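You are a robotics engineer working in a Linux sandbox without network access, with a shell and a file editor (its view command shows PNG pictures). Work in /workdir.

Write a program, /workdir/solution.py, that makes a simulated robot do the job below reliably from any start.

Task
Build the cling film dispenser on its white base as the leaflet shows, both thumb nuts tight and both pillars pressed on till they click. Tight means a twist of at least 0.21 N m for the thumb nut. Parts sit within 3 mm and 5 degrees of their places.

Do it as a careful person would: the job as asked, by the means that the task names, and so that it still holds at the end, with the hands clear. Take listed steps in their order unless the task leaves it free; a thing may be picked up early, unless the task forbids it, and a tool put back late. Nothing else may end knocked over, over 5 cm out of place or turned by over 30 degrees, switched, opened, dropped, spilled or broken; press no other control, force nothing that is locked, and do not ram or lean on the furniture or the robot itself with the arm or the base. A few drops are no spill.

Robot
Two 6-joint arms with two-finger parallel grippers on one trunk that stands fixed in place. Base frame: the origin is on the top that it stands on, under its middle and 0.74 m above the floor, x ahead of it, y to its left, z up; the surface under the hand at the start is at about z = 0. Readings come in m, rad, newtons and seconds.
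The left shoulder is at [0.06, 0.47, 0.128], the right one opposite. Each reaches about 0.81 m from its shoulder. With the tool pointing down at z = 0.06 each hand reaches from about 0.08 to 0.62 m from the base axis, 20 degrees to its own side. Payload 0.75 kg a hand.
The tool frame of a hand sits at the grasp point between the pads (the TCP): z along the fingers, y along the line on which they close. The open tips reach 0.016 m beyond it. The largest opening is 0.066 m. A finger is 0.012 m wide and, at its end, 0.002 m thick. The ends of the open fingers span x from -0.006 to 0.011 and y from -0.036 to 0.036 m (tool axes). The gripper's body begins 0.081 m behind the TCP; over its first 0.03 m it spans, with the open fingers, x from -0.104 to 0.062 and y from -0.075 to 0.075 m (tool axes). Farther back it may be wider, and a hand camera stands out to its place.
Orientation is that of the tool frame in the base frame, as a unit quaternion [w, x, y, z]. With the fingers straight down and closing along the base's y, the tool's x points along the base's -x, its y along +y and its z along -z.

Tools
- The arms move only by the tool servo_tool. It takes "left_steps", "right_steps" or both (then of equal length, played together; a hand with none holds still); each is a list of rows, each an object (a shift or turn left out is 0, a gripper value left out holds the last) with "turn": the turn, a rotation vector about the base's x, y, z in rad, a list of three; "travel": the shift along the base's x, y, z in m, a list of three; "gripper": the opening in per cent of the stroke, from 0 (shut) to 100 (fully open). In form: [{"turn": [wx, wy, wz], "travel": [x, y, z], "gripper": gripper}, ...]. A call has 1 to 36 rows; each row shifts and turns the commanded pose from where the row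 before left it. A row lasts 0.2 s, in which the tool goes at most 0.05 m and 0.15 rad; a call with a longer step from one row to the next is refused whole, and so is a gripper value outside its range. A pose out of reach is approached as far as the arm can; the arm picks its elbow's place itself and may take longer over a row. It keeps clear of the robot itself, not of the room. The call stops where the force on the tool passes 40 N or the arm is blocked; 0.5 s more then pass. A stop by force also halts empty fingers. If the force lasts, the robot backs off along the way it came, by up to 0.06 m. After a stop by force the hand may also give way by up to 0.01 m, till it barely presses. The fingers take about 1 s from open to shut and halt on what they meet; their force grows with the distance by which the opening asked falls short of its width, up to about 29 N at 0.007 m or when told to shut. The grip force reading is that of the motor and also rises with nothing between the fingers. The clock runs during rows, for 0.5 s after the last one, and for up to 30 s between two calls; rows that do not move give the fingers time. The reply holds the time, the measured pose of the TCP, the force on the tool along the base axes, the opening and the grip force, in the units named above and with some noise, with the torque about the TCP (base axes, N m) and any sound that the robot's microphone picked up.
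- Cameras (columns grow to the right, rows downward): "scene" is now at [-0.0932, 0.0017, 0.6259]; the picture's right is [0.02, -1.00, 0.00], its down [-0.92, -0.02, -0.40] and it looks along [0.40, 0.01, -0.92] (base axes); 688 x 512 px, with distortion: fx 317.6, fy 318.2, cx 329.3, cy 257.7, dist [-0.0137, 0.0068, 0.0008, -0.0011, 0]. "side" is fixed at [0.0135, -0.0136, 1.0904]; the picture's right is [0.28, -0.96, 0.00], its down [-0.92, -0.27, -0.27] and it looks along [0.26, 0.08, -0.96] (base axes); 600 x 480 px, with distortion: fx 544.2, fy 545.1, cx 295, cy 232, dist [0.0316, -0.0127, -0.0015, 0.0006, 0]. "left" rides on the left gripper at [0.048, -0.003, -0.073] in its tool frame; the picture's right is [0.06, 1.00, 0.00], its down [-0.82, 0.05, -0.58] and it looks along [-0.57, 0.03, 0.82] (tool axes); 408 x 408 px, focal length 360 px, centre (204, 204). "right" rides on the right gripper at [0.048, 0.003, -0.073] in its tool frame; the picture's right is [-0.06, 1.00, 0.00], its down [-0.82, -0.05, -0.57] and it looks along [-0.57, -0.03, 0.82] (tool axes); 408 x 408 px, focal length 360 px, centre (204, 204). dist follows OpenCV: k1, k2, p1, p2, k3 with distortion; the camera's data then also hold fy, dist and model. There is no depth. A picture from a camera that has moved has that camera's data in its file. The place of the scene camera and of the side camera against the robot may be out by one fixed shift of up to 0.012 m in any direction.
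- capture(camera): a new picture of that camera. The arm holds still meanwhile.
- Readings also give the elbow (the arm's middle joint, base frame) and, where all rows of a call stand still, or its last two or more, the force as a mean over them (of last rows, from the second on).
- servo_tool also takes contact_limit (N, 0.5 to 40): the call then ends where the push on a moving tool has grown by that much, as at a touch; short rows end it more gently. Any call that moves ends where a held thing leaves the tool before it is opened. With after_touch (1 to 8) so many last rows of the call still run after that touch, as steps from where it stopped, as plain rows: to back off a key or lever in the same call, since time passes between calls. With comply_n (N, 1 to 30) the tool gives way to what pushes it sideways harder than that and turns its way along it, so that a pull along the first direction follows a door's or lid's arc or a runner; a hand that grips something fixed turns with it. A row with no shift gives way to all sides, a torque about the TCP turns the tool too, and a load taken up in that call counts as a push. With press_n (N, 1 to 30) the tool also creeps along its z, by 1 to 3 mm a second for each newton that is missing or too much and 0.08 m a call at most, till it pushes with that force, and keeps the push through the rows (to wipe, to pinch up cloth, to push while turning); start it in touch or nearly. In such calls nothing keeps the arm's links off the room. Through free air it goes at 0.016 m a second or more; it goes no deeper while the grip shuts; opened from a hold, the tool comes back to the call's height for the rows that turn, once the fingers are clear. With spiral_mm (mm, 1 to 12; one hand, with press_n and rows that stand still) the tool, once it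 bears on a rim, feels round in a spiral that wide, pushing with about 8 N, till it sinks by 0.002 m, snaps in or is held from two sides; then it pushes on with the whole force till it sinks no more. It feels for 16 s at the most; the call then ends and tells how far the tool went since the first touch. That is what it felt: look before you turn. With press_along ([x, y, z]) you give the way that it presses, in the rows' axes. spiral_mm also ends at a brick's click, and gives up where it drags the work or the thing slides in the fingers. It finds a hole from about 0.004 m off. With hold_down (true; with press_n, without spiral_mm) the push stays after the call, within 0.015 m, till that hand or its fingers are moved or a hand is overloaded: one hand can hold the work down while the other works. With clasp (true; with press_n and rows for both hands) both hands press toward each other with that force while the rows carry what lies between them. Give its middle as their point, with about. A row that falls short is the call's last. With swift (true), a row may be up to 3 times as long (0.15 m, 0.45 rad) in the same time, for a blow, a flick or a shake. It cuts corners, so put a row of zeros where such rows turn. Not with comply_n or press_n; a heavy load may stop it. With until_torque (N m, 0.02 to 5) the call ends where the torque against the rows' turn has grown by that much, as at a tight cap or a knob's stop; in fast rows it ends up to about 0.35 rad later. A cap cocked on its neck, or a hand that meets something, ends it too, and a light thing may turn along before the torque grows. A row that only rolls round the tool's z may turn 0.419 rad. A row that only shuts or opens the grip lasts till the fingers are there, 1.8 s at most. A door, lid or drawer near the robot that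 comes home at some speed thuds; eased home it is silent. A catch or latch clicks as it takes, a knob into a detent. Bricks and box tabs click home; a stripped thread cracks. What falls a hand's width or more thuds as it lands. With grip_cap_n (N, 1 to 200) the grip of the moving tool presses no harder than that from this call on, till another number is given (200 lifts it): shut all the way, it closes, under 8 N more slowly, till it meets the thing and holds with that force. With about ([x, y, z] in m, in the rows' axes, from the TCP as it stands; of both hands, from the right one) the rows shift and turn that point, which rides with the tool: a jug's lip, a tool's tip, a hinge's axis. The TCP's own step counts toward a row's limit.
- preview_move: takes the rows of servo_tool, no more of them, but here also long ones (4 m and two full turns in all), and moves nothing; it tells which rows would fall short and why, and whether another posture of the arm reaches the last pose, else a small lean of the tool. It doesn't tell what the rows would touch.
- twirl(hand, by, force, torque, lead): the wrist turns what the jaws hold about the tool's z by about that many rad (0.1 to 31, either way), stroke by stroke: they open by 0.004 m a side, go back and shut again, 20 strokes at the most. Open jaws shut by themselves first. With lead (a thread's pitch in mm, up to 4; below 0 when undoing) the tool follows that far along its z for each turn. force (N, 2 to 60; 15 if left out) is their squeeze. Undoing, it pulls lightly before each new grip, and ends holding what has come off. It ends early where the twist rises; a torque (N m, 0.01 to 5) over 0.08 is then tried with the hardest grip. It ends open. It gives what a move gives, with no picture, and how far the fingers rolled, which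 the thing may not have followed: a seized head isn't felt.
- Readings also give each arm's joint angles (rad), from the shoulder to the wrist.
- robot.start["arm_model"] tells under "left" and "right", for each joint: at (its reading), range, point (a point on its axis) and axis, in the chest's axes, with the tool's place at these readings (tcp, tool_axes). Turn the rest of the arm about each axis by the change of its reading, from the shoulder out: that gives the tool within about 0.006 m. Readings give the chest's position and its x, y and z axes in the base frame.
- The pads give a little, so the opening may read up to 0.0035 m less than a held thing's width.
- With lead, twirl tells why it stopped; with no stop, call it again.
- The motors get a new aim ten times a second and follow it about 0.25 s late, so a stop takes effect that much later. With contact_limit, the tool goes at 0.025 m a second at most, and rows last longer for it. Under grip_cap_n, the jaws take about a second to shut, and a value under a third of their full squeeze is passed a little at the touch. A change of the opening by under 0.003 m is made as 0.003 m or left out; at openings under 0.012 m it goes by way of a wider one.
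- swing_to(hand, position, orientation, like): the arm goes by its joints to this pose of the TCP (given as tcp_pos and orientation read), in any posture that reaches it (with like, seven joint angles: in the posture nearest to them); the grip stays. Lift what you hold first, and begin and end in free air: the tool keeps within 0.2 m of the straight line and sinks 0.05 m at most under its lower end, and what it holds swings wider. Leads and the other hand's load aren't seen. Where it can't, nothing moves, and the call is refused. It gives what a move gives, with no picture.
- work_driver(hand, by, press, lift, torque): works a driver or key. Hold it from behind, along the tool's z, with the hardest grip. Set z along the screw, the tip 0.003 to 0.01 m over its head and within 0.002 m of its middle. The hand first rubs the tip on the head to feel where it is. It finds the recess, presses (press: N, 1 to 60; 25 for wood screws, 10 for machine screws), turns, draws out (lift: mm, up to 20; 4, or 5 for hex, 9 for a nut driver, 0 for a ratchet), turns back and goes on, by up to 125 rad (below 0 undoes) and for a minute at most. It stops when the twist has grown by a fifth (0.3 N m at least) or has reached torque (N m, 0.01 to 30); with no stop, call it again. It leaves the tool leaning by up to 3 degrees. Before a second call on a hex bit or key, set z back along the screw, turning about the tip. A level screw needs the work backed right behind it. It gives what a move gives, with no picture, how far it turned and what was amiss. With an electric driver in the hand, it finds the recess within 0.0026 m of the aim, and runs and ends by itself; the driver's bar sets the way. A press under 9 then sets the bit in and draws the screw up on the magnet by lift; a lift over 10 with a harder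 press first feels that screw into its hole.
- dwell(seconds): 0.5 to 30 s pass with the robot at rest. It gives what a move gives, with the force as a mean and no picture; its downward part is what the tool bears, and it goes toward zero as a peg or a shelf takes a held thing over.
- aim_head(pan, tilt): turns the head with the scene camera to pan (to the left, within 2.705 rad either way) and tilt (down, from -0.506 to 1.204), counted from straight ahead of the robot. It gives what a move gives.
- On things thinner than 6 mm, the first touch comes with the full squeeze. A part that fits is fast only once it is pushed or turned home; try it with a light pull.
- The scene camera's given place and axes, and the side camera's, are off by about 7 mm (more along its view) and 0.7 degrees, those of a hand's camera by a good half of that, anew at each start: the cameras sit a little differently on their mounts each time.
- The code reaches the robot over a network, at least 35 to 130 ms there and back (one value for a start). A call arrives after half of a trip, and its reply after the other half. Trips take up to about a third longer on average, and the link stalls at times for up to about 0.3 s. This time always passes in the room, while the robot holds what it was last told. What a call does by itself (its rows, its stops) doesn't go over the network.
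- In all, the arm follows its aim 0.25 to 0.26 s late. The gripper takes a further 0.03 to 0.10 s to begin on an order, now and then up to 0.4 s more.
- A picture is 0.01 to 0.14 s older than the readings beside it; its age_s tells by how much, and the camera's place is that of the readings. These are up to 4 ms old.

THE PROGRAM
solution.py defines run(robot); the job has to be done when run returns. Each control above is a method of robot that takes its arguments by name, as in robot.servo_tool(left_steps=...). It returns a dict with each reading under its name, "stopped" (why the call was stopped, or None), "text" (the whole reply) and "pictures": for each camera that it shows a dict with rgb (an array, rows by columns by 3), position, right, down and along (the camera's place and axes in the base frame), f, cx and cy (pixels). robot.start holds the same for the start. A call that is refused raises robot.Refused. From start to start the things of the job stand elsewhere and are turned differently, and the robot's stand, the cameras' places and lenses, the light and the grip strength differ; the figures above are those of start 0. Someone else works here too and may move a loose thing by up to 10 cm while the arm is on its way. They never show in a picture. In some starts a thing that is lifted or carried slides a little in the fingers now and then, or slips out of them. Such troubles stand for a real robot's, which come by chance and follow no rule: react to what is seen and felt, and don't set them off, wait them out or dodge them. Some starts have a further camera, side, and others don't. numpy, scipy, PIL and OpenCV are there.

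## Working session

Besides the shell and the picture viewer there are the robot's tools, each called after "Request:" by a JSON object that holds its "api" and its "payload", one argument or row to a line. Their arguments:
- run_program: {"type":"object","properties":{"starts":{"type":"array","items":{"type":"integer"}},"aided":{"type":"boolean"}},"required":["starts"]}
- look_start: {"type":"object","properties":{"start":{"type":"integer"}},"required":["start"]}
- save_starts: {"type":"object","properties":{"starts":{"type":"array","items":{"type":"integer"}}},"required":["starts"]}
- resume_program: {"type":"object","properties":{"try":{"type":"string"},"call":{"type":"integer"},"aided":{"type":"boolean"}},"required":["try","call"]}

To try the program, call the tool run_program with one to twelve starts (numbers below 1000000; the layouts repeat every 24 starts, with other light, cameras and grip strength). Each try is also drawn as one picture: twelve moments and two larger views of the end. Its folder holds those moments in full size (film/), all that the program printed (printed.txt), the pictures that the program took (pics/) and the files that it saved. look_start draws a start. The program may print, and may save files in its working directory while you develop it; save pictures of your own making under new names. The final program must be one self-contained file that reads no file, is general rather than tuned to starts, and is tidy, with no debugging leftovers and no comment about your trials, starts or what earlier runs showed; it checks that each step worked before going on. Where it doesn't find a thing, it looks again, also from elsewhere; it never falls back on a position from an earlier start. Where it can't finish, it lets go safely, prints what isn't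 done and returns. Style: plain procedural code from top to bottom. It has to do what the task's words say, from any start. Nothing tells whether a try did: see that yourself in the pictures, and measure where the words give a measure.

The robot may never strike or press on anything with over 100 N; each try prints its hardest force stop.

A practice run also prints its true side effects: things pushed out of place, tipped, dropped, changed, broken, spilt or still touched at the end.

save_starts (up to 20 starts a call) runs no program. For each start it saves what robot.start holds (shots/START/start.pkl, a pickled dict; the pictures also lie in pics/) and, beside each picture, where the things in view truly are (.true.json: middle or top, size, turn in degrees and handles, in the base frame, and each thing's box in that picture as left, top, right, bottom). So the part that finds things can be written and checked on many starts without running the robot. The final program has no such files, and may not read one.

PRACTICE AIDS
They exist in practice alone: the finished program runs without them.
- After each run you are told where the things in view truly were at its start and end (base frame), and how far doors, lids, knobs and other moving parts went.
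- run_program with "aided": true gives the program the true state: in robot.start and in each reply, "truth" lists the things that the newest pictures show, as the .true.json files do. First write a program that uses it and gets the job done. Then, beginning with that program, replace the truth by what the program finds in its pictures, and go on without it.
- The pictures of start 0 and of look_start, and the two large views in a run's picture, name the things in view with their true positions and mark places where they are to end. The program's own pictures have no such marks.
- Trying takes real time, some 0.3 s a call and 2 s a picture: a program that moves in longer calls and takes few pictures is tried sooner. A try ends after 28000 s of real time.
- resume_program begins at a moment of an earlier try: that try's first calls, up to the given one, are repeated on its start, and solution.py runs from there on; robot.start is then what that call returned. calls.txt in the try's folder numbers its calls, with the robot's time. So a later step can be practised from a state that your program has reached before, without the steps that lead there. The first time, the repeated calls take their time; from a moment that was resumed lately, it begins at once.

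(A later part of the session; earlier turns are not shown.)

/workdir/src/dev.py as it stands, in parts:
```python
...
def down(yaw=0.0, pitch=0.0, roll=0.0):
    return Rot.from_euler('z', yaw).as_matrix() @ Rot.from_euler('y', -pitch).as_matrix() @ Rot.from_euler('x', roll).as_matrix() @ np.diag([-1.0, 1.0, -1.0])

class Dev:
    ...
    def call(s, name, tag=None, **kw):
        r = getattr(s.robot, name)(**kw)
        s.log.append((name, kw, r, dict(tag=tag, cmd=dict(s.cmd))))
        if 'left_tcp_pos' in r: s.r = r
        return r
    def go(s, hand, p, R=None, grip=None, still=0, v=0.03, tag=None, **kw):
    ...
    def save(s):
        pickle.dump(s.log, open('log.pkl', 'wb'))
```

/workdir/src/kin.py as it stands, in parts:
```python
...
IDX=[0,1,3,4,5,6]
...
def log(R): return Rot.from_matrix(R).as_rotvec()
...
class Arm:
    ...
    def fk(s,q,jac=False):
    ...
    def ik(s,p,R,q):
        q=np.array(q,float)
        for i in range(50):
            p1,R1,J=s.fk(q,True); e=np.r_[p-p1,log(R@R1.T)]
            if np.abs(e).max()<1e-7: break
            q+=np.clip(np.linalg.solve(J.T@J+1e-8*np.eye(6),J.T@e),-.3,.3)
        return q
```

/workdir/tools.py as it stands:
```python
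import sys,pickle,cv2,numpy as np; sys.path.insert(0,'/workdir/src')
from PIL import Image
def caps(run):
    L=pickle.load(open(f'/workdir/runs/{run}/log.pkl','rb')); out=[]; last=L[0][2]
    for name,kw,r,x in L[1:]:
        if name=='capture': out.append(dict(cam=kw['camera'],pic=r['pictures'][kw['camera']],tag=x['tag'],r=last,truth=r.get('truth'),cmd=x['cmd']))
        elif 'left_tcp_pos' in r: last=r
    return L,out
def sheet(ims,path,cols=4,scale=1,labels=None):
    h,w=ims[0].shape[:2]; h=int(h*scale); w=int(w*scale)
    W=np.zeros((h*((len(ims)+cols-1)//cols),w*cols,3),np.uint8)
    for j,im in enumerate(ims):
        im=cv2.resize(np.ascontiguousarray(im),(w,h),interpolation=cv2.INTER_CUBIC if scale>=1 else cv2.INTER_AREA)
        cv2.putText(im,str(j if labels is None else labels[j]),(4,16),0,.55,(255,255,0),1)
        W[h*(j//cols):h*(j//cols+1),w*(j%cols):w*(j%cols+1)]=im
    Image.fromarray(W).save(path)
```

```bash
cd /workdir
cat > src/a_geom.py <<'EOF'
import cv2
import numpy as np
from scipy.spatial import ConvexHull
from scipy.spatial.transform import Rotation

MM = 0.001
DEG = np.pi / 180


# ---------------------------------------------------------------- poses

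def rot(vector):
    return cv2.Rodrigues(np.asarray(vector, float))[0]


def rotvec(matrix):
    return Rotation.from_matrix(matrix).as_rotvec()


def pose(position=(0, 0, 0), axes=np.eye(3)):
    T = np.eye(4)
    T[:3, :3], T[:3, 3] = axes, position
    return T


def flat(x, y, z=0.0, yaw=0.0):
    return pose((x, y, z), rot((0, 0, yaw)))


def inv(T):
    return pose(-T[:3, :3].T @ T[:3, 3], T[:3, :3].T)


def apply(T, points):
    return np.asarray(points, float) @ T[:3, :3].T + T[:3, 3]


def nudged(T, step):
    """T shifted by step[:3] and turned about its own origin by step[3:], in the outer axes."""
    return pose(T[:3, 3] + step[:3], rot(step[3:]) @ T[:3, :3])


def gap(goal, T):
    return np.r_[goal[:3, 3] - T[:3, 3], rotvec(goal[:3, :3] @ T[:3, :3].T)]


def raised(T, height):
    return pose(T[:3, 3] + (0, 0, height), T[:3, :3])


def yaw_of(T):
    return np.arctan2(T[1, 0], T[0, 0])


def wrap(angle):
    return (angle + np.pi) % (2 * np.pi) - np.pi


def norm(vector):
    return float(np.linalg.norm(vector))


# ---------------------------------------------------------------- shapes
# A shape is a list of pieces: convex solids, and rims (closed lines drawn on a face).

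def solid(points, colour):
    points = np.asarray(points, float) * MM
    planes = np.unique(np.round(ConvexHull(points).equations, 6), axis=0)
    return {'points': points, 'planes': planes, 'colour': colour}


def rim(points, colour):
    return {'points': np.asarray(points, float) * MM, 'planes': None, 'colour': colour}


def block(xs, ys, zs):
    return [(x, y, z) for x in xs for y in ys for z in zs]


def turned(profile, x=0.0, y=0.0, sides=24):
    """Points of an upright round body from (radius, height) pairs."""
    angles = np.arange(sides) * 2 * np.pi / sides
    return np.array([(x + r * np.cos(a), y + r * np.sin(a), z) for r, z in profile for a in angles])


def lying(profile):
    """The same with its axis along x."""
    return turned(profile)[:, [2, 0, 1]]


def moved(shape, T):
    pieces = []
    for piece in shape:
        planes = None if piece['planes'] is None else piece['planes'] @ inv(T)
        pieces.append({'points': apply(T, piece['points']), 'planes': planes, 'colour': piece['colour']})
    return pieces

EOF
cat > src/c_vision.py <<'EOF'

# ---------------------------------------------------------------- pictures

def colour_score(rgb, colour):
    """How much a pixel looks like that colour; a rise of 1 is a clear contrast."""
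    r, g, b = rgb[..., 0], rgb[..., 1], rgb[..., 2]
    total = r + g + b + 25
    if colour == 'green':
        return (g - (r + b) / 2) / total / 0.15
    if colour in ('orange', 'red'):
        return (r - g) / total / 0.18
    if colour == 'pale':
        return (r - b) / total / 0.12 + np.log(total) / 1.5
    if colour == 'white':
        return np.log(np.minimum(r, b) + 10) / 0.35
    if colour == 'black':
        return -(rgb.max(-1) - rgb.min(-1)) / 35 - total / 250
    return -np.log(total) / 0.2


def make_view(picture, T):
    rgb = cv2.GaussianBlur(picture['rgb'].astype(np.float32), (0, 0), 0.7)
    return {'rgb': rgb, 'T': T, 'focal': np.array([picture['f'], picture.get('fy', picture['f'])]),
            'centre': np.array([picture['cx'], picture['cy']]) - 0.5, 'dist': picture.get('dist'),
            'hidden': np.zeros(rgb.shape[:2], np.uint8)}


def stated_pose(picture):
    u, _, v = np.linalg.svd(np.array([picture['right'], picture['down'], picture['along']]).T)
    return pose(picture['position'], u @ v)


def project(view, points):
    p = (points - view['T'][:3, 3]) @ view['T'][:3, :3]
    xy = p[..., :2] / np.maximum(p[..., 2:], 0.005)
    if view['dist'] is not None:
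        k1, k2, p1, p2 = view['dist'][:4]
        x, y = xy[..., 0], xy[..., 1]
        r2 = np.minimum(x * x + y * y, 3.0)
        scale = 1 + k1 * r2 + k2 * r2 * r2
        xy = np.stack([x * scale + 2 * p1 * x * y + p2 * (r2 + 2 * x * x),
                       y * scale + p1 * (r2 + 2 * y * y) + 2 * p2 * x * y], -1)
    return xy * view['focal'] + view['centre']


def sample(image, pixels):
    pixels = pixels.astype(np.float32)
    return cv2.remap(image, pixels[..., 0], pixels[..., 1], cv2.INTER_LINEAR, borderMode=cv2.BORDER_REPLICATE)


def in_sight(view, pixels):
    height, width = view['hidden'].shape
    u, v = np.round(pixels[..., 0]).astype(int), np.round(pixels[..., 1]).astype(int)
    inside = (u >= 1) & (u < width - 1) & (v >= 1) & (v < height - 1)
    return inside & (view['hidden'][np.clip(v, 0, height - 1), np.clip(u, 0, width - 1)] == 0)


def ray_entry(planes, eye, rays):
    """Where each ray enters a convex solid, in ray lengths; infinite if it misses."""
    slope = rays @ planes[:, :3].T
    reach = -(planes[:, :3] @ eye + planes[:, 3]) / np.where(slope == 0, 1e-12, slope)
    enter = np.where(slope < 0, reach, -np.inf).max(1)
    leave = np.where(slope >= 0, reach, np.inf).min(1)
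    return np.where((enter < leave) & (leave > 0), enter, np.inf)


def outline(view, shape, T, others=(), spacing=5.0):
    """Visible points on the shape's outline: place in the shape, outward normal in the picture, colour."""
    points, normals, colours, tags = [], [], [], []
    eye, axes = view['T'][:3, 3], view['T'][:3, :3]
    for number, piece in enumerate(shape):
        world = apply(T, piece['points'])
        depth = (world - eye) @ axes[:, 2]
        if depth.max() < 0.02:
            continue
        pixels = project(view, world)
        a = cv2.convexHull(pixels.astype(np.float32), returnPoints=False)[:, 0]
        b = np.roll(a, -1)
        along = pixels[b] - pixels[a]
        length = np.linalg.norm(along, axis=1) * (np.minimum(depth[a], depth[b]) > 0.02) + 1e-9
        ends = np.cumsum(length)
        if ends[-1] < 6:
            continue
        at = np.linspace(0, ends[-1], int(np.clip(ends[-1] / spacing, 12, 500)), endpoint=False) + 0.2
        edge = np.searchsorted(ends, at)
        share = 1 - (ends[edge] - at) / length[edge]
        share = share * depth[a[edge]] / (share * depth[a[edge]] + (1 - share) * depth[b[edge]])
        points.append(piece['points'][a[edge]] * (1 - share[:, None]) + piece['points'][b[edge]] * share[:, None])
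        normals.append(np.c_[along[edge, 1], -along[edge, 0]] / length[edge, None])
        colours += [piece['colour']] * len(edge)
        tags.append(np.c_[np.full(len(edge), number), a[edge], b[edge], share])  # DEV
    if not points:
        return np.zeros((0, 3)), np.zeros((0, 2)), np.array([], str)
    points, normals, colours = np.vstack(points), np.vstack(normals), np.array(colours)
    keep = in_sight(view, project(view, apply(T, points)))
    points, normals, colours = points[keep], normals[keep], colours[keep]
    tags = np.vstack(tags)[keep]  # DEV
    rays = apply(T, points) - eye
    rays += normals @ axes[:, :2].T * (rays @ axes[:, 2:]) * 1.2 / view['focal'][0]
    keep = np.ones(len(points), bool)
    for piece in moved(shape, T) + list(others):
        if piece['planes'] is not None:
            entry = ray_entry(piece['planes'], eye, rays)
            keep &= (entry > 0.985) & ((colours != piece['colour']) | np.isinf(entry))
    view['tags'] = tags[keep]  # DEV
    return points[keep], normals[keep], colours[keep]


def find_edges(view, pixels, normals, colours, span):
    """Along each normal, the offset of the best edge with the right colour inside, and how clear it is."""
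    offsets = np.arange(-span - 2, span + 3, dtype=float)
    lines = pixels[:, None] + normals[:, None] * offsets[None, :, None]
    side = normals[:, None, ::-1] * (1, -1)
    rgb = sum(sample(view['rgb'], lines + k * side) for k in (-1, 0, 1)) / 3
    strength = np.linalg.norm(rgb[:, 3:-1] - rgb[:, 1:-3], axis=2)
    contrast = np.zeros_like(strength)
    for colour in set(colours):
        rows = colours == colour
        score = colour_score(rgb[rows], colour)
        contrast[rows] = score[:, :-4] - score[:, 4:]
        if colour == 'line':
            contrast[rows] = score[:, 2:-2] - np.maximum(score[:, :-4], score[:, 4:])
            strength[rows] = 30 * np.maximum(score[:, 2:-2] - (score[:, :-4] + score[:, 4:]) / 2, 0)
    free = in_sight(view, lines)
    contrast = np.clip(contrast, 0, 1) * (free[:, :-4] & free[:, 4:])
    left, middle, right = strength[:, :-2], strength[:, 1:-1], strength[:, 2:]
    clear = np.minimum(middle / 14, 1) * contrast[:, 1:-1] * ((middle >= left) & (middle > right))
    best = np.argmax(clear * middle ** 0.3 / (1 + (offsets[3:-3] / span) ** 2), axis=1)
    pick = np.arange(len(best)), best
    bend = np.minimum(left[pick] - 2 * middle[pick] + right[pick], -1e-6)
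    return offsets[3:-3][best] + np.clip(0.5 * (left[pick] - right[pick]) / bend, -0.5, 0.5), clear[pick]


def fit(view, shape, guess, sigma, others=(), span=12, start=None):
    """The pose near the guess at which the shape's outline lies on the picture's edges.

    Gives the pose, the share of the outline that was found, and the information matrix of the edges."""
    T = guess if start is None else start
    prior = np.diag(1 / np.square(sigma)) if np.ndim(sigma) == 1 else np.linalg.inv(sigma)
    spans = [max(3, int(round(span * 0.7 ** k))) for k in range(12) if span * 0.7 ** k > 1.4]
    for width in spans:
        points, normals, colours = outline(view, shape, T, others)
        if len(points) < 10:
            return guess, 0.0, np.zeros((6, 6))
        pixels = project(view, apply(T, points))
        offset, clear = find_edges(view, pixels, normals, colours, width)
        edges = pixels + normals * offset[:, None]
        slopes = np.stack([np.sum((project(view, apply(nudged(T, 1e-5 * e), points)) - pixels) * normals, 1)
                           for e in np.eye(6)], 1) / 1e-5
        for scale in (0.7, 0.4, 0.25, 0.25):
            miss = np.sum((edges - project(view, apply(T, points))) * normals, 1)
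            weight = clear ** 2 / (1 + (miss / (scale * width)) ** 2) ** 2 / max(1.0, width / 4) ** 2
            information = slopes.T @ (slopes * weight[:, None])
            T = nudged(T, np.linalg.solve(information + prior, slopes.T @ (weight * miss) + prior @ gap(guess, T)))
    view['last'] = (points, normals, colours, edges, clear, miss, T)  # DEV
    return T, float(np.mean((clear > 0.3) & (np.abs(miss) < 1.3))), information

EOF
cat > src/models_dev.py <<'EOF'
G=dict(L=130,W=172,th=6,sF=115.7,sFy=63,sN=-113.5,sNy=155,sr=6,t=59,dp=48,ty=144,pr=3,ph=12,pt=3,pr2=1.5,tr=4,T=22,g=-71.5,gy=71,gr=4.5,gh=13,gt=2,gr2=3.5,o=-72,orad=30,
  bl=66,bw=66,bh=78,bf=5,bt=6,hx=48,hd=49,hr=3.5,Hr=4.5,s1=22,s2=55,sw=5,sd=12,ch=2.5,chz=3,
  Ro=50.5,Ri=39,el=81,ew=12,eh=8,ey=69,er=4.7,
  Pr=10,Ph=45,Sr=4,Sh=58,Sr2=2.5,St=4,
  Nr=15,Nh=19,Nb=5,Ncr=9,Nbr=4,Nch=1,
  ax=104,ar=4,rl=86,rr=6.5,Rr=12,Fl=88,Fr=17,Ft=2,Fr2=13,Fi=83,fl=80,fr=30)
def models(G):
    g=type('g',(),G); M={}
    base=[solid(block((-g.L,g.L),(-g.W,g.W),(-g.th,0)),'pale'),rim(turned([(g.orad,0)],g.o,sides=48),'line')]
    for s in (-1,1):
        base+=[solid(turned([(g.sr,0),(g.sr,.8),(g.sr*.6,2)],x,s*y),'grey') for x,y in ((g.sF,g.sFy),(g.sN,g.sNy))]
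        base+=[solid(turned([(g.pr,0),(g.pr,g.ph-g.pt),(g.pr2,g.ph)],g.t+k*g.dp,s*g.ty),'grey') for k in (-1,1)]
        base+=[solid(turned([(g.tr,0),(g.tr,g.T-.8),(g.tr-.8,g.T)],g.t,s*g.ty),'grey')]
        base+=[solid(turned([(g.gr,0),(g.gr,g.gh-g.gt),(g.gr2,g.gh)],g.g,s*g.gy),'grey')]
    M['base']=base
    # bracket: x along the wall, y toward the foot, origin under the middle of the bounding box
    y0=-g.bw/2; y1=y0+g.bt
    br=[solid(block((-g.bl,g.bl),(y0,-y0),(0,g.bf)),'green'),solid(block((-g.bl,g.bl),(y0,y1),(0,g.bh-g.sd)),'green')]
    cuts=[-g.bl,-g.s2-g.sw,-g.s2+g.sw,-g.s1-g.sw,-g.s1+g.sw,g.s1-g.sw,g.s1+g.sw,g.s2-g.sw,g.s2+g.sw,g.bl]
    for k in range(0,10,2):
        a,b=cuts[k],cuts[k+1]
        br.append(solid(block((a,b),(y0,y1),(g.bh-g.sd-5,g.bh-g.chz))+block((a+g.ch*(k>0),b-g.ch*(k<8)),(y0,y1),(g.bh,)),'green'))
    br+=[rim(turned([(r,g.bf)],x,y0+g.hx),'hole') for x,r in ((-g.hd,g.hr),(0,g.Hr),(g.hd,g.hr))]
    M['bracket']=br
    A=np.arange(25)*2*np.pi/24
    ring=[solid([(r*np.cos(a),r*np.sin(a),z) for r in (g.Ri,g.Ro) for a in (A[k],(A[k]+A[k+1])/2,A[k+1]) for z in (0,8)],'green') for k in range(24)]
    for s in (-1,1): ring+=[solid(block((s*45,s*g.el),(-g.ew,g.ew),(0,g.eh)),'green'),rim(turned([(g.er,g.eh)],s*g.ey),'hole')]
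    M['ring']=ring
    M['pillar']=[solid(turned([(g.Pr,0),(g.Pr,g.Ph)]),'orange'),solid(turned([(g.Sr,g.Ph-1),(g.Sr,g.Sh-g.St),(g.Sr2,g.Sh)]),'orange')]
    M['nut']=[solid(turned([(g.Nr,g.Nb),(g.Nr,g.Nh-g.Nch),(g.Nr-g.Nch,g.Nh)]),'black'),solid(turned([(g.Ncr,0),(g.Ncr,g.Nb+1)]),'black'),rim(turned([(g.Nbr,g.Nh)]),'hole')]
    axle=solid(lying([(g.ar,-g.ax),(g.ar,g.ax)]),'steel')
    M['rod']=[solid(lying([(g.rr,-g.rl),(g.rr,g.rl)]),'red'),axle]
    M['roller']=[solid(lying([(g.Rr,-g.Fi),(g.Rr,g.Fi)]),'white'),axle]+[solid(lying([(g.Fr2,s*g.Fi),(g.Fr,s*(g.Fl-g.Ft)),(g.Fr,s*g.Fl)]),'white') for s in (-1,1)]
    M['film']=[solid(lying([(g.fr,-g.fl),(g.fr,g.fl)]),'pale')]
    return M
EOF
cat >> tools.py <<'EOF'
def load(*names,g=None):
    g={} if g is None else g
    for n in names: exec(compile(open(f'/workdir/src/{n}.py').read(),n,'exec'),g)
    return g
def draw(V,view,scale=2,crop=None,last=None):
    im=cv2.resize(np.clip(view['rgb'],0,255).astype(np.uint8),None,fx=scale,fy=scale,interpolation=cv2.INTER_CUBIC)
    cs,_=cv2.findContours(cv2.resize(view['hidden'],None,fx=scale,fy=scale,interpolation=0),cv2.RETR_LIST,cv2.CHAIN_APPROX_NONE)
    cv2.drawContours(im,cs,-1,(255,0,255),1)
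    for L in (last or ([view['last']] if 'last' in view else [])):
        points, normals, colours, edges, clear, miss, T=L
        px=V['project'](view,V['apply'](T,points))
        for p,c,m in zip(px,clear,miss):
            col=(0,255,255) if (c>.3 and abs(m)<1.3) else (255,0,0)
            cv2.circle(im,tuple(int(round(v*8)) for v in ((p+.5)*scale-.5)),8,col,-1,cv2.LINE_AA,3)
    return im
def darkmask(rgb):
    m=(cv2.GaussianBlur(rgb,(0,0),1).max(-1)<62).astype(np.uint8)
    return m
EOF
cat > an3.py <<'EOF'
from tools import *
V=load('a_geom','c_vision','models_dev'); globals().update(V)
from scipy.optimize import least_squares
np.set_printoptions(linewidth=200,suppress=True,precision=2)
L,C=caps('005_start0')
init=pickle.load(open('init5.pkl','rb'))
masks={}
for h in ('left','right'):
    st=np.array([c['pic']['rgb'].max(-1) for c in C if c['cam']==h and c['tag']!='shut'])
    m=(np.percentile(st,80,axis=0)<85).astype(np.uint8)
    cs,_=cv2.findContours(m,cv2.RETR_EXTERNAL,cv2.CHAIN_APPROX_NONE); m[:]=0
    for c in cs:
        if cv2.contourArea(c)>500: cv2.fillConvexPoly(m,cv2.convexHull(c),1)
    masks[h]=cv2.dilate(m,np.ones((7,7),np.uint8))
M=models(G); B=flat(.3108,.1024,.006,-.0056)
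views=[]
def getview(i):
    c=C[i]; h=c['cam']; T=stated_pose(c['pic'])
    d=init.get(i, init[2] if h=='right' else init[34]) 
    if h=='left' and i<31: d=init[31]
    v=make_view(c['pic'],nudged(T,d)); v['hidden']=masks[h]; return v
def joint(items,name,free,fixed_sigma=None,rounds=6):
    # items: list of (view, T); refine dimensions and poses together
    for it in range(rounds):
        M=models(G); data=[]
        for k,(v,T) in enumerate(items):
            T,q,_=fit(v,M[name],T,[.01]*3+[.05]*3,span=8 if it<3 else 4); items[k]=(v,T)
            pts,nr,col,ed,cl,ms,_=v['last']; data.append((v['tags'].copy(),nr,ed,cl))
        n=len(free); H=np.zeros((n+6*len(items),)*2); b=np.zeros(len(H))
        Ms=[models({**G,f:G[f]+.05})[name] for f in free]
        def P(sh,tags): return np.array([sh[int(p)]['points'][int(a)]*(1-s)+sh[int(p)]['points'][int(b_)]*s for p,a,b_,s in tags])
        allm=[]
        for k,((v,T),(tags,nr,ed,cl)) in enumerate(zip(items,data)):
            p0=P(M[name],tags); px=project(v,apply(T,p0)); ms=np.sum((ed-px)*nr,1)
            J=np.zeros((len(ms),len(H)))
            for j in range(n): J[:,j]=np.sum((project(v,apply(T,P(Ms[j],tags)))-px)*nr,1)/.05
            for j in range(6): J[:,n+6*k+j]=np.sum((project(v,apply(nudged(T,1e-5*np.eye(6)[j]),p0))-px)*nr,1)/1e-5
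            w=cl**2/(1+(ms/(2.5 if it<3 else 1))**2)**2; H+=J.T@(J*w[:,None]); b+=J.T@(w*ms); allm+=list(ms[cl>.3])
        H+=np.diag(np.r_[np.ones(n)/4,np.tile([1/.01**2]*3+[1/.03**2]*3,len(items))])
        x=np.linalg.solve(H,b); sd=np.sqrt(np.diag(np.linalg.inv(H)))
        for j,f in enumerate(free): G[f]+=x[j]
        items[:]=[(v,nudged(T,x[n+6*k:n+6*k+6])) for k,(v,T) in enumerate(items)]
    print(name,' '.join(f'{f}={G[f]:.2f}({sd[j]:.2f})' for j,f in enumerate(free)),'med',np.median(np.abs(allm)))
    return items
if __name__=='__main__':
    it=[]
    for i in (10,11,12,13,14):
        v=getview(i); T,q,_=fit(v,M['bracket'],flat(.374,-.319,0,np.radians(-124-90)+np.pi*0),[.01]*3+[.05]*3,span=25)
        T2,q2,_=fit(v,M['bracket'],flat(.374,-.319,0,np.radians(-124+90)),[.01]*3+[.05]*3,span=25); print(q,q2)
        it.append((v,T if q>q2 else T2))
    joint(it,'bracket','bw bh bf bt hx hd hr Hr s1 s2 sw sd ch chz'.split(),rounds=8)
    ims=[draw(V,v,1.5) for v,T in it[:3]]
    it=[]
    for i in (15,16,17):
        v=getview(i); T,q,_=fit(v,M['ring'],flat(.195,-.322,.014,np.radians(-72)),[.01]*3+[.05]*3,span=25); it.append((v,T))
    joint(it,'ring','Ro Ri ew eh ey er'.split())
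    ims+=[draw(V,v,1.5) for v,T in it[1:2]]
    ids=[0,1,2,3,4,5,6,7,8,31,32,33,34,35,36,37,38,39]
    it=[]
    for i in ids:
        v=getview(i); T,q,_=fit(v,M['base'],B,[.01]*3+[.03]*3,span=20); it.append((v,T)); print(i,round(q,2),end='; ')
    joint(it,'base','L W th sF sFy sN sNy sr t ty pr ph pt tr T g gy gr gh gt o orad'.split())
    ims+=[draw(V,v,1.5) for v,T in (it[3],it[12])]
    sheet(ims,'v/a.png',3)
    pickle.dump(G,open('G.pkl','wb'))
EOF
time python3 an3.py
```

```text
0.6201117318435754 0.39195979899497485
0.7189189189189189 0.33668341708542715
0.582089552238806 0.4101123595505618
0.8333333333333334 0.21800947867298578
0.568075117370892 0.2315270935960591
bracket bw=67.88(0.35) bh=76.80(0.57) bf=2.82(0.47) bt=7.25(0.25) hx=49.21(0.34) hd=49.22(0.21) hr=3.68(0.13) Hr=4.39(0.20) s1=21.75(0.18) s2=55.04(0.29) sw=5.09(0.18) sd=15.41(0.36) ch=1.81(0.45) chz=3.15(0.80) med 0.2496625145183014
ring Ro=49.96(0.11) Ri=39.94(0.10) ew=12.85(0.11) eh=7.46(0.23) ey=68.14(0.17) er=4.68(0.09) med 0.1727339846222829
0 0.88; 1 0.89; 2 0.79; 3 0.71; 4 0.77; 5 0.66; 6 0.67; 7 0.65; 8 0.78; 31 0.88; 32 0.93; 33 0.8; 34 0.76; 35 0.8; 36 0.79; 37 0.73; 38 0.72; 39 0.61; base L=132.06(0.20) W=175.40(0.27) th=11.11(0.38) sF=118.18(0.22) sFy=64.38(0.17) sN=-114.92(0.22) sNy=158.48(0.30) sr=6.14(0.07) t=60.51(0.13) ty=147.52(0.24) pr=3.10(0.05) ph=11.94(0.29) pt=2.94(0.38) tr=4.19(0.06) T=22.64(0.23) g=-71.81(0.14) gy=72.73(0.15) gr=5.26(0.06) gh=14.85(0.21) gt=2.74(0.36) o=-71.79(0.13) orad=33.22(0.06) med 0.11884514311183336
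real	0m14.649s
user	0m16.145s
sys	0m0.404s
```

View /workdir/v/a.png

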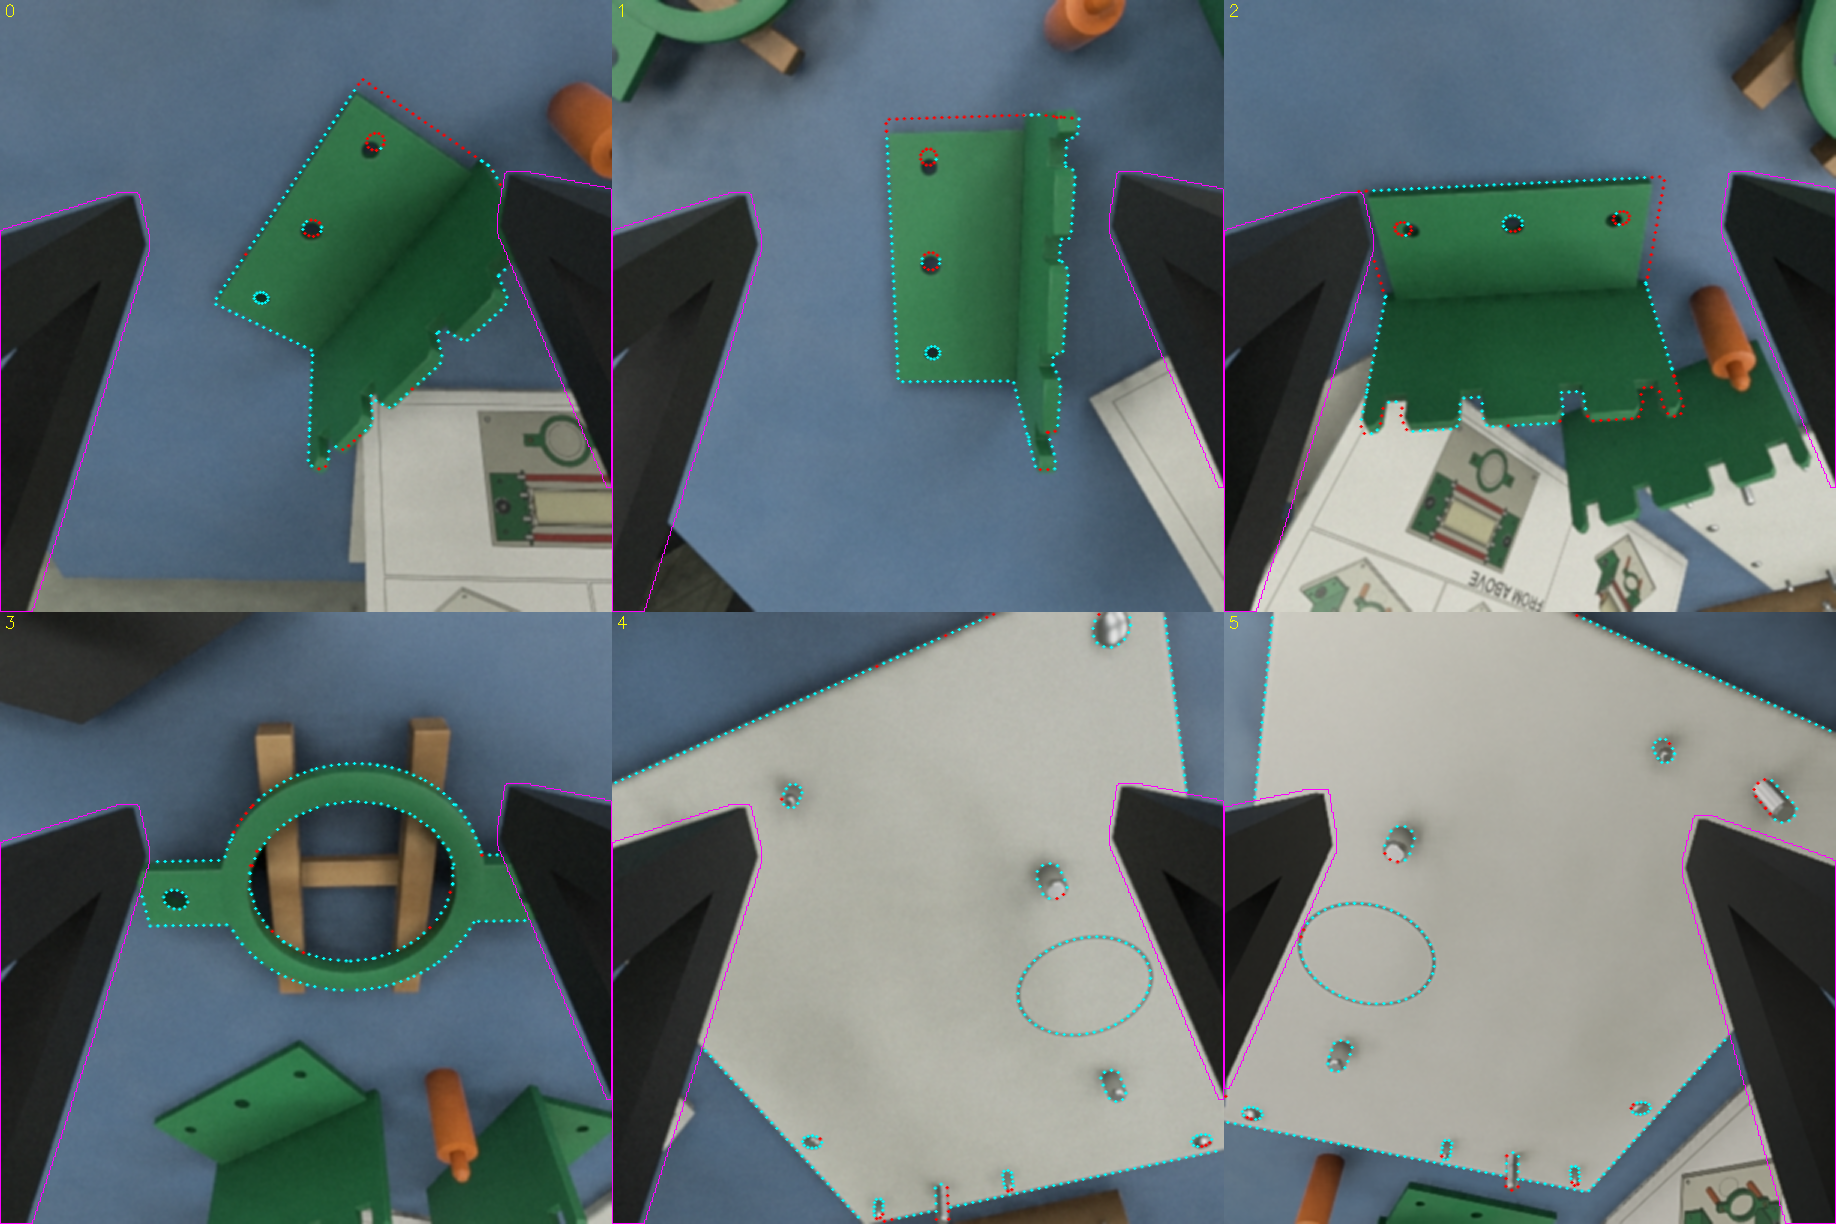

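```bash
cd /workdir; sed -i 's/br=\[solid(block((-g.bl,g.bl),(y0,-y0)/br=[solid(block((-g.bk,g.bk),(y0,-y0)/; s/bl=66,bw=66/bl=66,bk=61,bw=66/' src/models_dev.py
cat > an4.py <<'EOF'
from an3 import *
import an3
G.update({k:v for k,v in pickle.load(open('G.pkl','rb')).items()})
for k in 'L W th sF sFy sN sNy sr t dp ty pr ph pt tr T g gy gr gh gt o orad'.split(): G[k]*=.935
G.update(gy=68,bw=66,bh=78,bf=5,bt=6,hd=45,hx=47,sd=13)
M=models(G)
it=[]
for i in (10,11,12,13,14):
    v=getview(i); T,q,_=fit(v,M['bracket'],flat(.374,-.319,0,np.radians(-124-90)),[.01]*3+[.05]*3,span=25); it.append((v,T))
joint(it,'bracket','bk bw bh bf bt hx hd hr Hr s1 s2 sw sd ch chz'.split(),rounds=10)
ims=[draw(V,v,2)[100:716,100:716] for v,T in it[2:4]]
ids=[0,1,2,3,4,5,6,7,8,31,32,33,34,35,36,37,38,39]
it=[]
for i in ids:
    v=getview(i); T,q,_=fit(v,M['base'],B,[.02]*3+[.03]*3,span=40); it.append((v,T))
joint(it,'base','L W th sF sFy sN sNy sr t dp ty pr ph pt tr T g gr gh gt o orad'.split())
pickle.dump([(i,inv(T)@v['T']) for i,(v,T) in zip(ids,it)],open('cams5.pkl','wb'))
it=[]
for i in (18,19):
    v=getview(i); T,q,_=fit(v,M['pillar'],flat(.255,-.105,0),[.01]*3+[.02]*3,span=35); it.append((v,T))
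joint(it,'pillar','Ph Sr Sh Sr2 St'.split()); ims+=[draw(V,v,4)[450:1066,600:1216] for v,T in it[1:]]
it=[]
for i in (20,21,22):
    v=getview(i); T,q,_=fit(v,M['nut'],flat(.072,-.112,0),[.01]*3+[.02]*3,span=30); it.append((v,T))
joint(it,'nut','Nr Nb Ncr Nbr Nch'.split()); ims+=[draw(V,v,5)[700:1316,700:1316] for v,T in it[:2]]
it=[]
for i in (25,26,27,30):
    v=getview(i); T,q,_=fit(v,M['rod'],flat(.273,.402,.026,np.radians(-89)),[.01]*3+[.01]*3,span=25); it.append((v,T))
joint(it,'rod','ar rl rr'.split())
it=[]
for i in (25,26,27,30):
    v=getview(i); T,q,_=fit(v,M['roller'],flat(.328,.403,.026,np.radians(-89)),[.01]*3+[.01]*3,span=25); it.append((v,T))
joint(it,'roller','ar Rr Fl Fr Ft Fr2 Fi'.split()); ims+=[draw(V,v,3)[400:1016,300:916] for v,T in it[1:2]]
sheet(ims,'v/a.png',3,scale=.8)
pickle.dump(G,open('G2.pkl','wb'))
EOF
time python3 an4.py
```

```text
bracket bk=60.13(0.16) bw=65.91(0.24) bh=77.73(0.37) bf=5.51(0.33) bt=5.54(0.20) hx=47.97(0.21) hd=45.11(0.15) hr=3.51(0.08) Hr=4.57(0.11) s1=21.12(0.15) s2=53.19(0.19) sw=4.89(0.14) sd=15.02(0.30) ch=1.94(0.36) chz=3.60(0.56) med 0.10182705583729085
base L=123.45(0.19) W=163.96(0.23) th=10.40(0.36) sF=110.48(0.20) sFy=60.18(0.14) sN=-107.44(0.22) sNy=148.10(0.24) sr=5.72(0.06) t=56.56(0.12) dp=44.87(0.10) ty=137.91(0.20) pr=2.89(0.05) ph=11.04(0.25) pt=2.61(0.35) tr=3.91(0.06) T=21.24(0.21) g=-67.13(0.14) gr=4.91(0.06) gh=13.65(0.17) gt=2.39(0.35) o=-67.11(0.13) orad=31.06(0.05) med 0.11489612876845338
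pillar Ph=45.73(0.60) Sr=3.95(0.17) Sh=59.07(0.80) Sr2=2.17(0.50) St=2.89(0.71) med 0.06765686126600899
nut Nr=15.37(0.46) Nb=5.30(0.57) Ncr=8.86(0.97) Nbr=4.36(0.16) Nch=1.20(0.35) med 0.2906860959066882
rod ar=4.81(0.09) rl=89.06(0.38) rr=6.48(0.06) med 0.06575838267057287
roller ar=5.02(0.19) Rr=11.96(0.17) Fl=88.16(1.16) Fr=16.86(0.29) Ft=1.77(0.48) Fr2=14.08(0.45) Fi=83.10(1.11) med 0.08923840498093603
real	0m16.763s
user	0m18.698s
sys	0m0.214s
```

View /workdir/v/a.png

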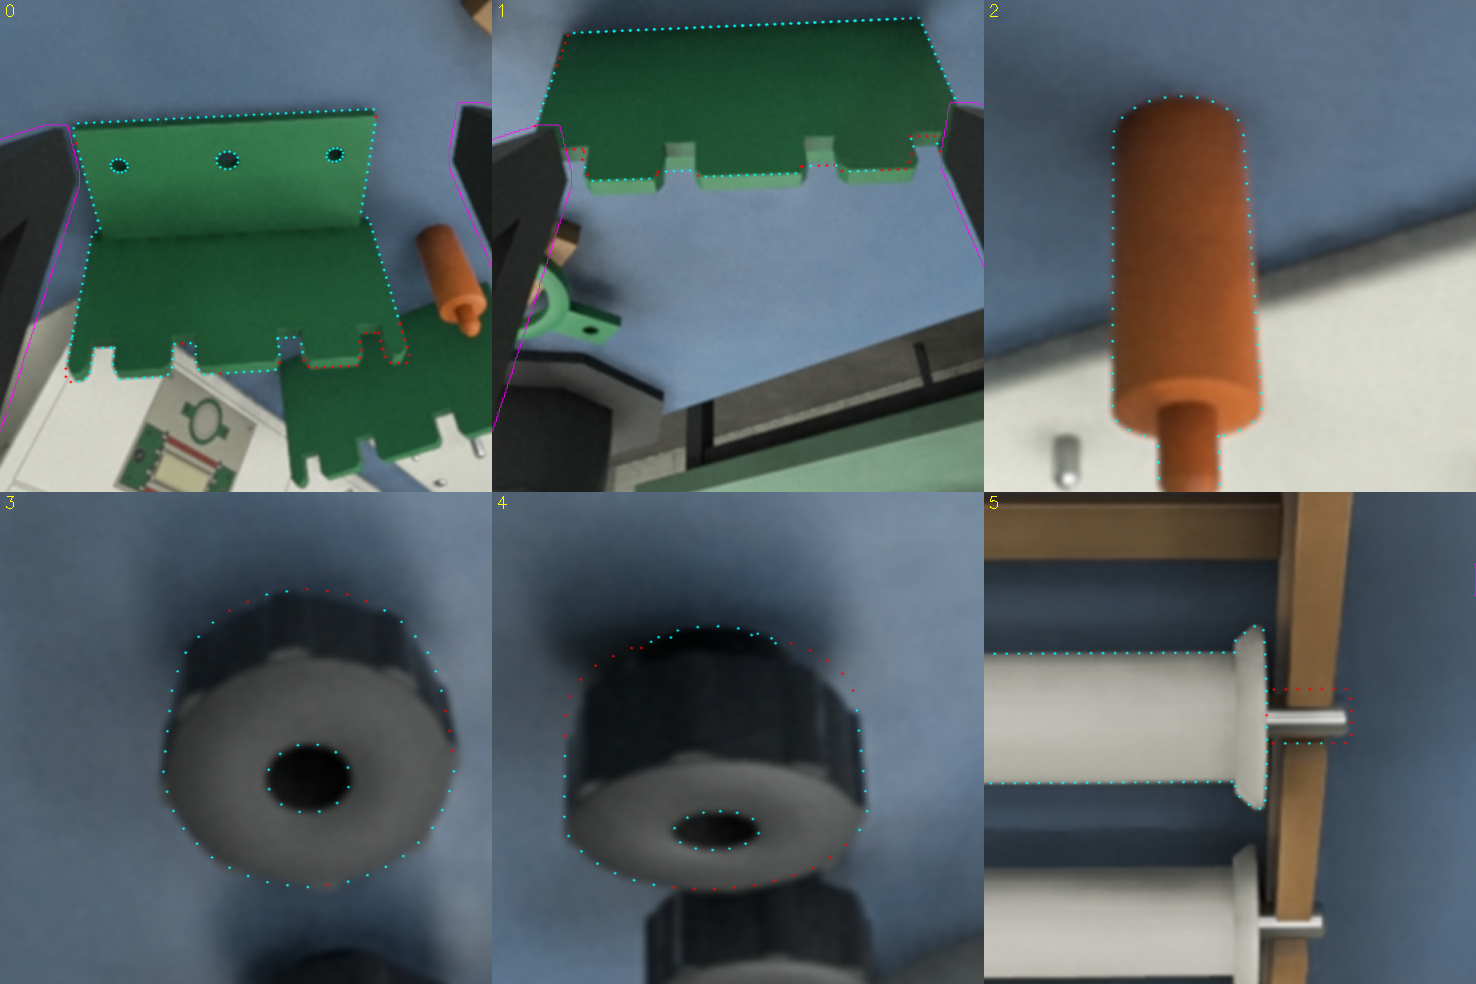

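```bash
cd /workdir
cat > src/exp.py <<'EOF'

def run(robot):
    d = Dev(robot)
    h = 'right'
    a = Arm(robot.start, h)
    p = np.array([0.33, -0.03, 0.08])
    d.go(h, p, down(), still=3)
    q0 = a.ik(p, down(), np.array(d.r[h + '_joint angles'])[IDX])
    sg = np.array([.5, 1, -1, .5, .6, .5])
    for k in list(range(1, 31)) + list(range(29, -31, -1)) + list(range(-29, 1)):
        d.go(h, *a.fk(q0 + sg * k * 0.001), tag=f'j{k}')
    for i in range(6):
        d.call('dwell', tag='dwell', seconds=1)
    d.go(h, [0.3, 0.02, 0.08], down(np.radians(45)), still=3)
    for g in (100, 75, 50, 35, 20, 10, 0):
        d.go(h, [0.3, 0.02, 0.08], grip=g, still=5)
        d.call('capture', tag=f'g{g}', camera=h)
    p = np.array([0.33, 0.02, 0.05])
    d.go(h, p, still=3)
    for k in list(range(1, 22)) + list(range(20, -1, -1)):
        r = d.go(h, p - [0, 0, 0.003 * k], tag=f'press{k}', still=2)
        if k in (5, 12, 21): d.call('capture', tag=f'p{k}', camera=h)
        if r['stopped']: break
    r = d.call('servo_tool', tag='pressn', right_steps=[{'travel': [0, 0, -0.01]}] + [{}] * 20, press_n=15); print(r['text'])
    r = d.call('servo_tool', tag='after', right_steps=[{}] * 3); print(r['text'])
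    d.go(h, p + [0, 0, 0.05], still=3)
    d.go(h, p + [0, 0, 0.0], still=3)
    r = d.call('servo_tool', tag='contact', right_steps=[{'travel': [0, 0, -0.005]}] * 12, contact_limit=6); print(r['text'])
    r = d.call('servo_tool', tag='after', right_steps=[{}] * 3); print(r['text'])
    d.go(h, p + [0, 0, 0.05], still=3)
    d.go(h, [0.3, -0.4, 0.2], down(), still=3)
    h = 'left'
    d.go(h, [0.3, 0.2, 0.15], down(np.radians(-45)), still=3)
    d.go(h, [0.3, 0.14, 0.08], down(np.radians(-45)), still=3)
    for g in (100, 75, 50, 35, 20, 10, 0):
        d.go(h, [0.3, 0.14, 0.08], grip=g, still=5)
        d.call('capture', tag=f'g{g}', camera=h)
    d.save()
EOF
cat src/kin.py src/dev.py src/exp.py > solution.py
```

```text
(no output)
```

Request:
{"api": "run_program", "payload": {
  "starts": [0]
}}

```text
start 0: the program ran to its end; ended at 188 s after 189 calls; force stops 1, the hardest at 45 N; side effects: none; picture: runs/006_start0/film.png
truly, at the start (base frame, m): side bracket middle [0.371, -0.148, 0.039], turned 87.0 degrees; side bracket middle [0.374, -0.319, 0.039], turned -124.0 degrees; cup ring middle [0.195, -0.322, 0.018], turned -72.0 degrees; roller middle [0.328, 0.403, 0.026], turned -89.0 degrees; guide rod middle [0.273, 0.402, 0.026], turned -89.0 degrees; roller middle [0.39, 0.404, 0.026], turned -89.0 degrees; guide rod middle [0.445, 0.404, 0.026], turned -89.0 degrees; narrow film roll middle [0.518, 0.405, 0.037], turned -89.0 degrees; thumb nut middle [0.067, -0.061, 0.01], turned -98.0 degrees; pillar middle [0.255, -0.105, 0.029], turned -73.0 degrees; thumb nut middle [0.072, -0.112, 0.01], turned -83.0 degrees; pillar middle [0.314, -0.227, 0.029], turned -95.0 degrees; roller rack middle [0.401, 0.404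, 0.016], turned -89.0 degrees; leaflet middle [0.568, -0.097, 0.133], turned -91.0 degrees; ring stand middle [0.195, -0.322, 0.007], turned -72.0 degrees
truly, at the end (base frame, m): side bracket middle [0.371, -0.148, 0.039], turned 87.0 degrees; side bracket middle [0.374, -0.319, 0.039], turned -124.0 degrees; cup ring middle [0.195, -0.322, 0.018], turned -72.0 degrees; roller middle [0.328, 0.403, 0.026], turned -89.0 degrees; guide rod middle [0.273, 0.402, 0.026], turned -89.0 degrees; roller middle [0.39, 0.404, 0.026], turned -89.0 degrees; guide rod middle [0.445, 0.404, 0.026], turned -89.0 degrees; narrow film roll middle [0.518, 0.405, 0.037], turned -89.0 degrees; thumb nut middle [0.067, -0.061, 0.01], turned -98.0 degrees; pillar middle [0.255, -0.105, 0.029], turned -73.0 degrees; thumb nut middle [0.072, -0.112, 0.01], turned -83.0 degrees; pillar middle [0.314, -0.227, 0.029], turned -95.0 degrees; ring stand middle [0.195, -0.322, 0.007], turned -72.0 degrees; roller rack middle [0.401, 0.404, 0.016], turned -89.0 degrees; leaflet middle [0.568, -0.097, 0.133], turned -91.0 degrees
ight_joint angles: [1.058, 0.813, 0.0, 0.979, 0.019, 1.319, 0.279]
right_elbow: [0.187, -0.2441, 0.2913]
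right joints allow a turn about the tool's z of: [2.793, -3.316]
chest position: [0.0002, 0.0001, 0.128]
chest axes: [[1.0, 0.0, 0.0], [0.0, 1.0, 0.0], [0.0, 0.0, 1.0]]
head pan, tilt: [0.024, 1.161]
stops so far: 1, the hardest at 45 N
stopped in row 12 (right hand): the force on the tool changed by as much as was asked; the commanded pose now lies on the row's line, as far along as the tool got
time: 162.4
left_tcp_pos: [0.3874, 0.4382, 0.2785]
left_orientation: [-0.006, 0.0, 1.0, 0.003]
left_wrist_force: [1.0, 0.1, 0.6]
left_mean force: [-0.16, -0.01, -0.13]
left_moment: [0.01, 0.03, 0.01]
left_width: 0.0661
left_gripper_force: 0.0
left_joint angles: [0.099, -0.08, 0.0, 1.496, -0.005, 1.74, 0.098]
left_elbow: [0.0952, 0.466, 0.4319]
right_tcp_pos: [0.3301, 0.0173, 0.0252]
right_orientation: [0.006, -0.377, 0.926, 0.016]
right_wrist_force: [0.3, 0.2, -0.8]
right_mean force: [0.28, 0.39, -0.23]
right_moment: [0.13, -0.12, 0.03]
right_width: 0.0
right_gripper_force: 0.1
right_joint angles: [1.058, 0.813, 0.0, 0.979, 0.019, 1.321, 0.279]
right_elbow: [0.187, -0.2441, 0.2913]
right joints allow a turn about the tool's z of: [2.793, -3.316]
chest position: [0.0002, 0.0001, 0.128]
chest axes: [[1.0, 0.0, 0.0], [0.0, 1.0, 0.0], [0.0, 0.0, 1.0]]
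head pan, tilt: [0.024, 1.161]
stops so far: 1, the hardest at 45 N
None right [0.33 0.02 0.1 ] err [ -1.   -3.8 -37.3] [ 0.43  1.05 -0.44] None [4.5, 8.6, -2.1] 164.0
None right [ 0.3 -0.4  0.2] err [  1.    3.  -17.7] [ 1.37 -1.26 -0.34] None [4.9, 1.8, 0.8] 168.2
None left [0.3  0.2  0.15] err [-2.7  4.  -0.4] [-0.04 -0.11  0.23] None [-3.3, 3.5, -0.2] 171.3
None left [0.3  0.14 0.08] err [-4.8  6.3 -0.8] [ 0.26  0.02 -0.03] None [-3.4, 4.3, 0.4] 173.3
None left [0.3  0.14 0.08] err [-4.5  6.  -0.7] [ 0.21 -0.09 -0.03] None [-2.5, 3.9, 1.4] 175.1
None left [0.3  0.14 0.08] err [-3.5  4.8 -0.3] [ 0.17 -0.19 -0.03] None [-4.2, 6.1, -1.0] 177.2
None left [0.3  0.14 0.08] err [-3.2  4.7 -0.3] [ 0.06 -0.15 -0.03] None [-0.4, 1.7, 1.0] 179.2
None left [0.3  0.14 0.08] err [-3.1  4.7 -0.2] [ 0.11 -0.04 -0.03] None [-2.5, 4.7, 0.0] 181.3
None left [0.3  0.14 0.08] err [-3.1  4.4 -0.3] [ 0.06 -0.15 -0.03] None [-0.6, -0.4, 2.1] 183.4
None left [0.3  0.14 0.08] err [-3.1  4.4 -0.3] [ 0.11 -0.04 -0.03] None [-3.1, 4.7, -1.0] 185.4
None left [0.3  0.14 0.08] err [-3.1  4.  -0.4] [ 0.06 -0.15 -0.03] None [-0.9, 0.3, 0.9] 187.5
```

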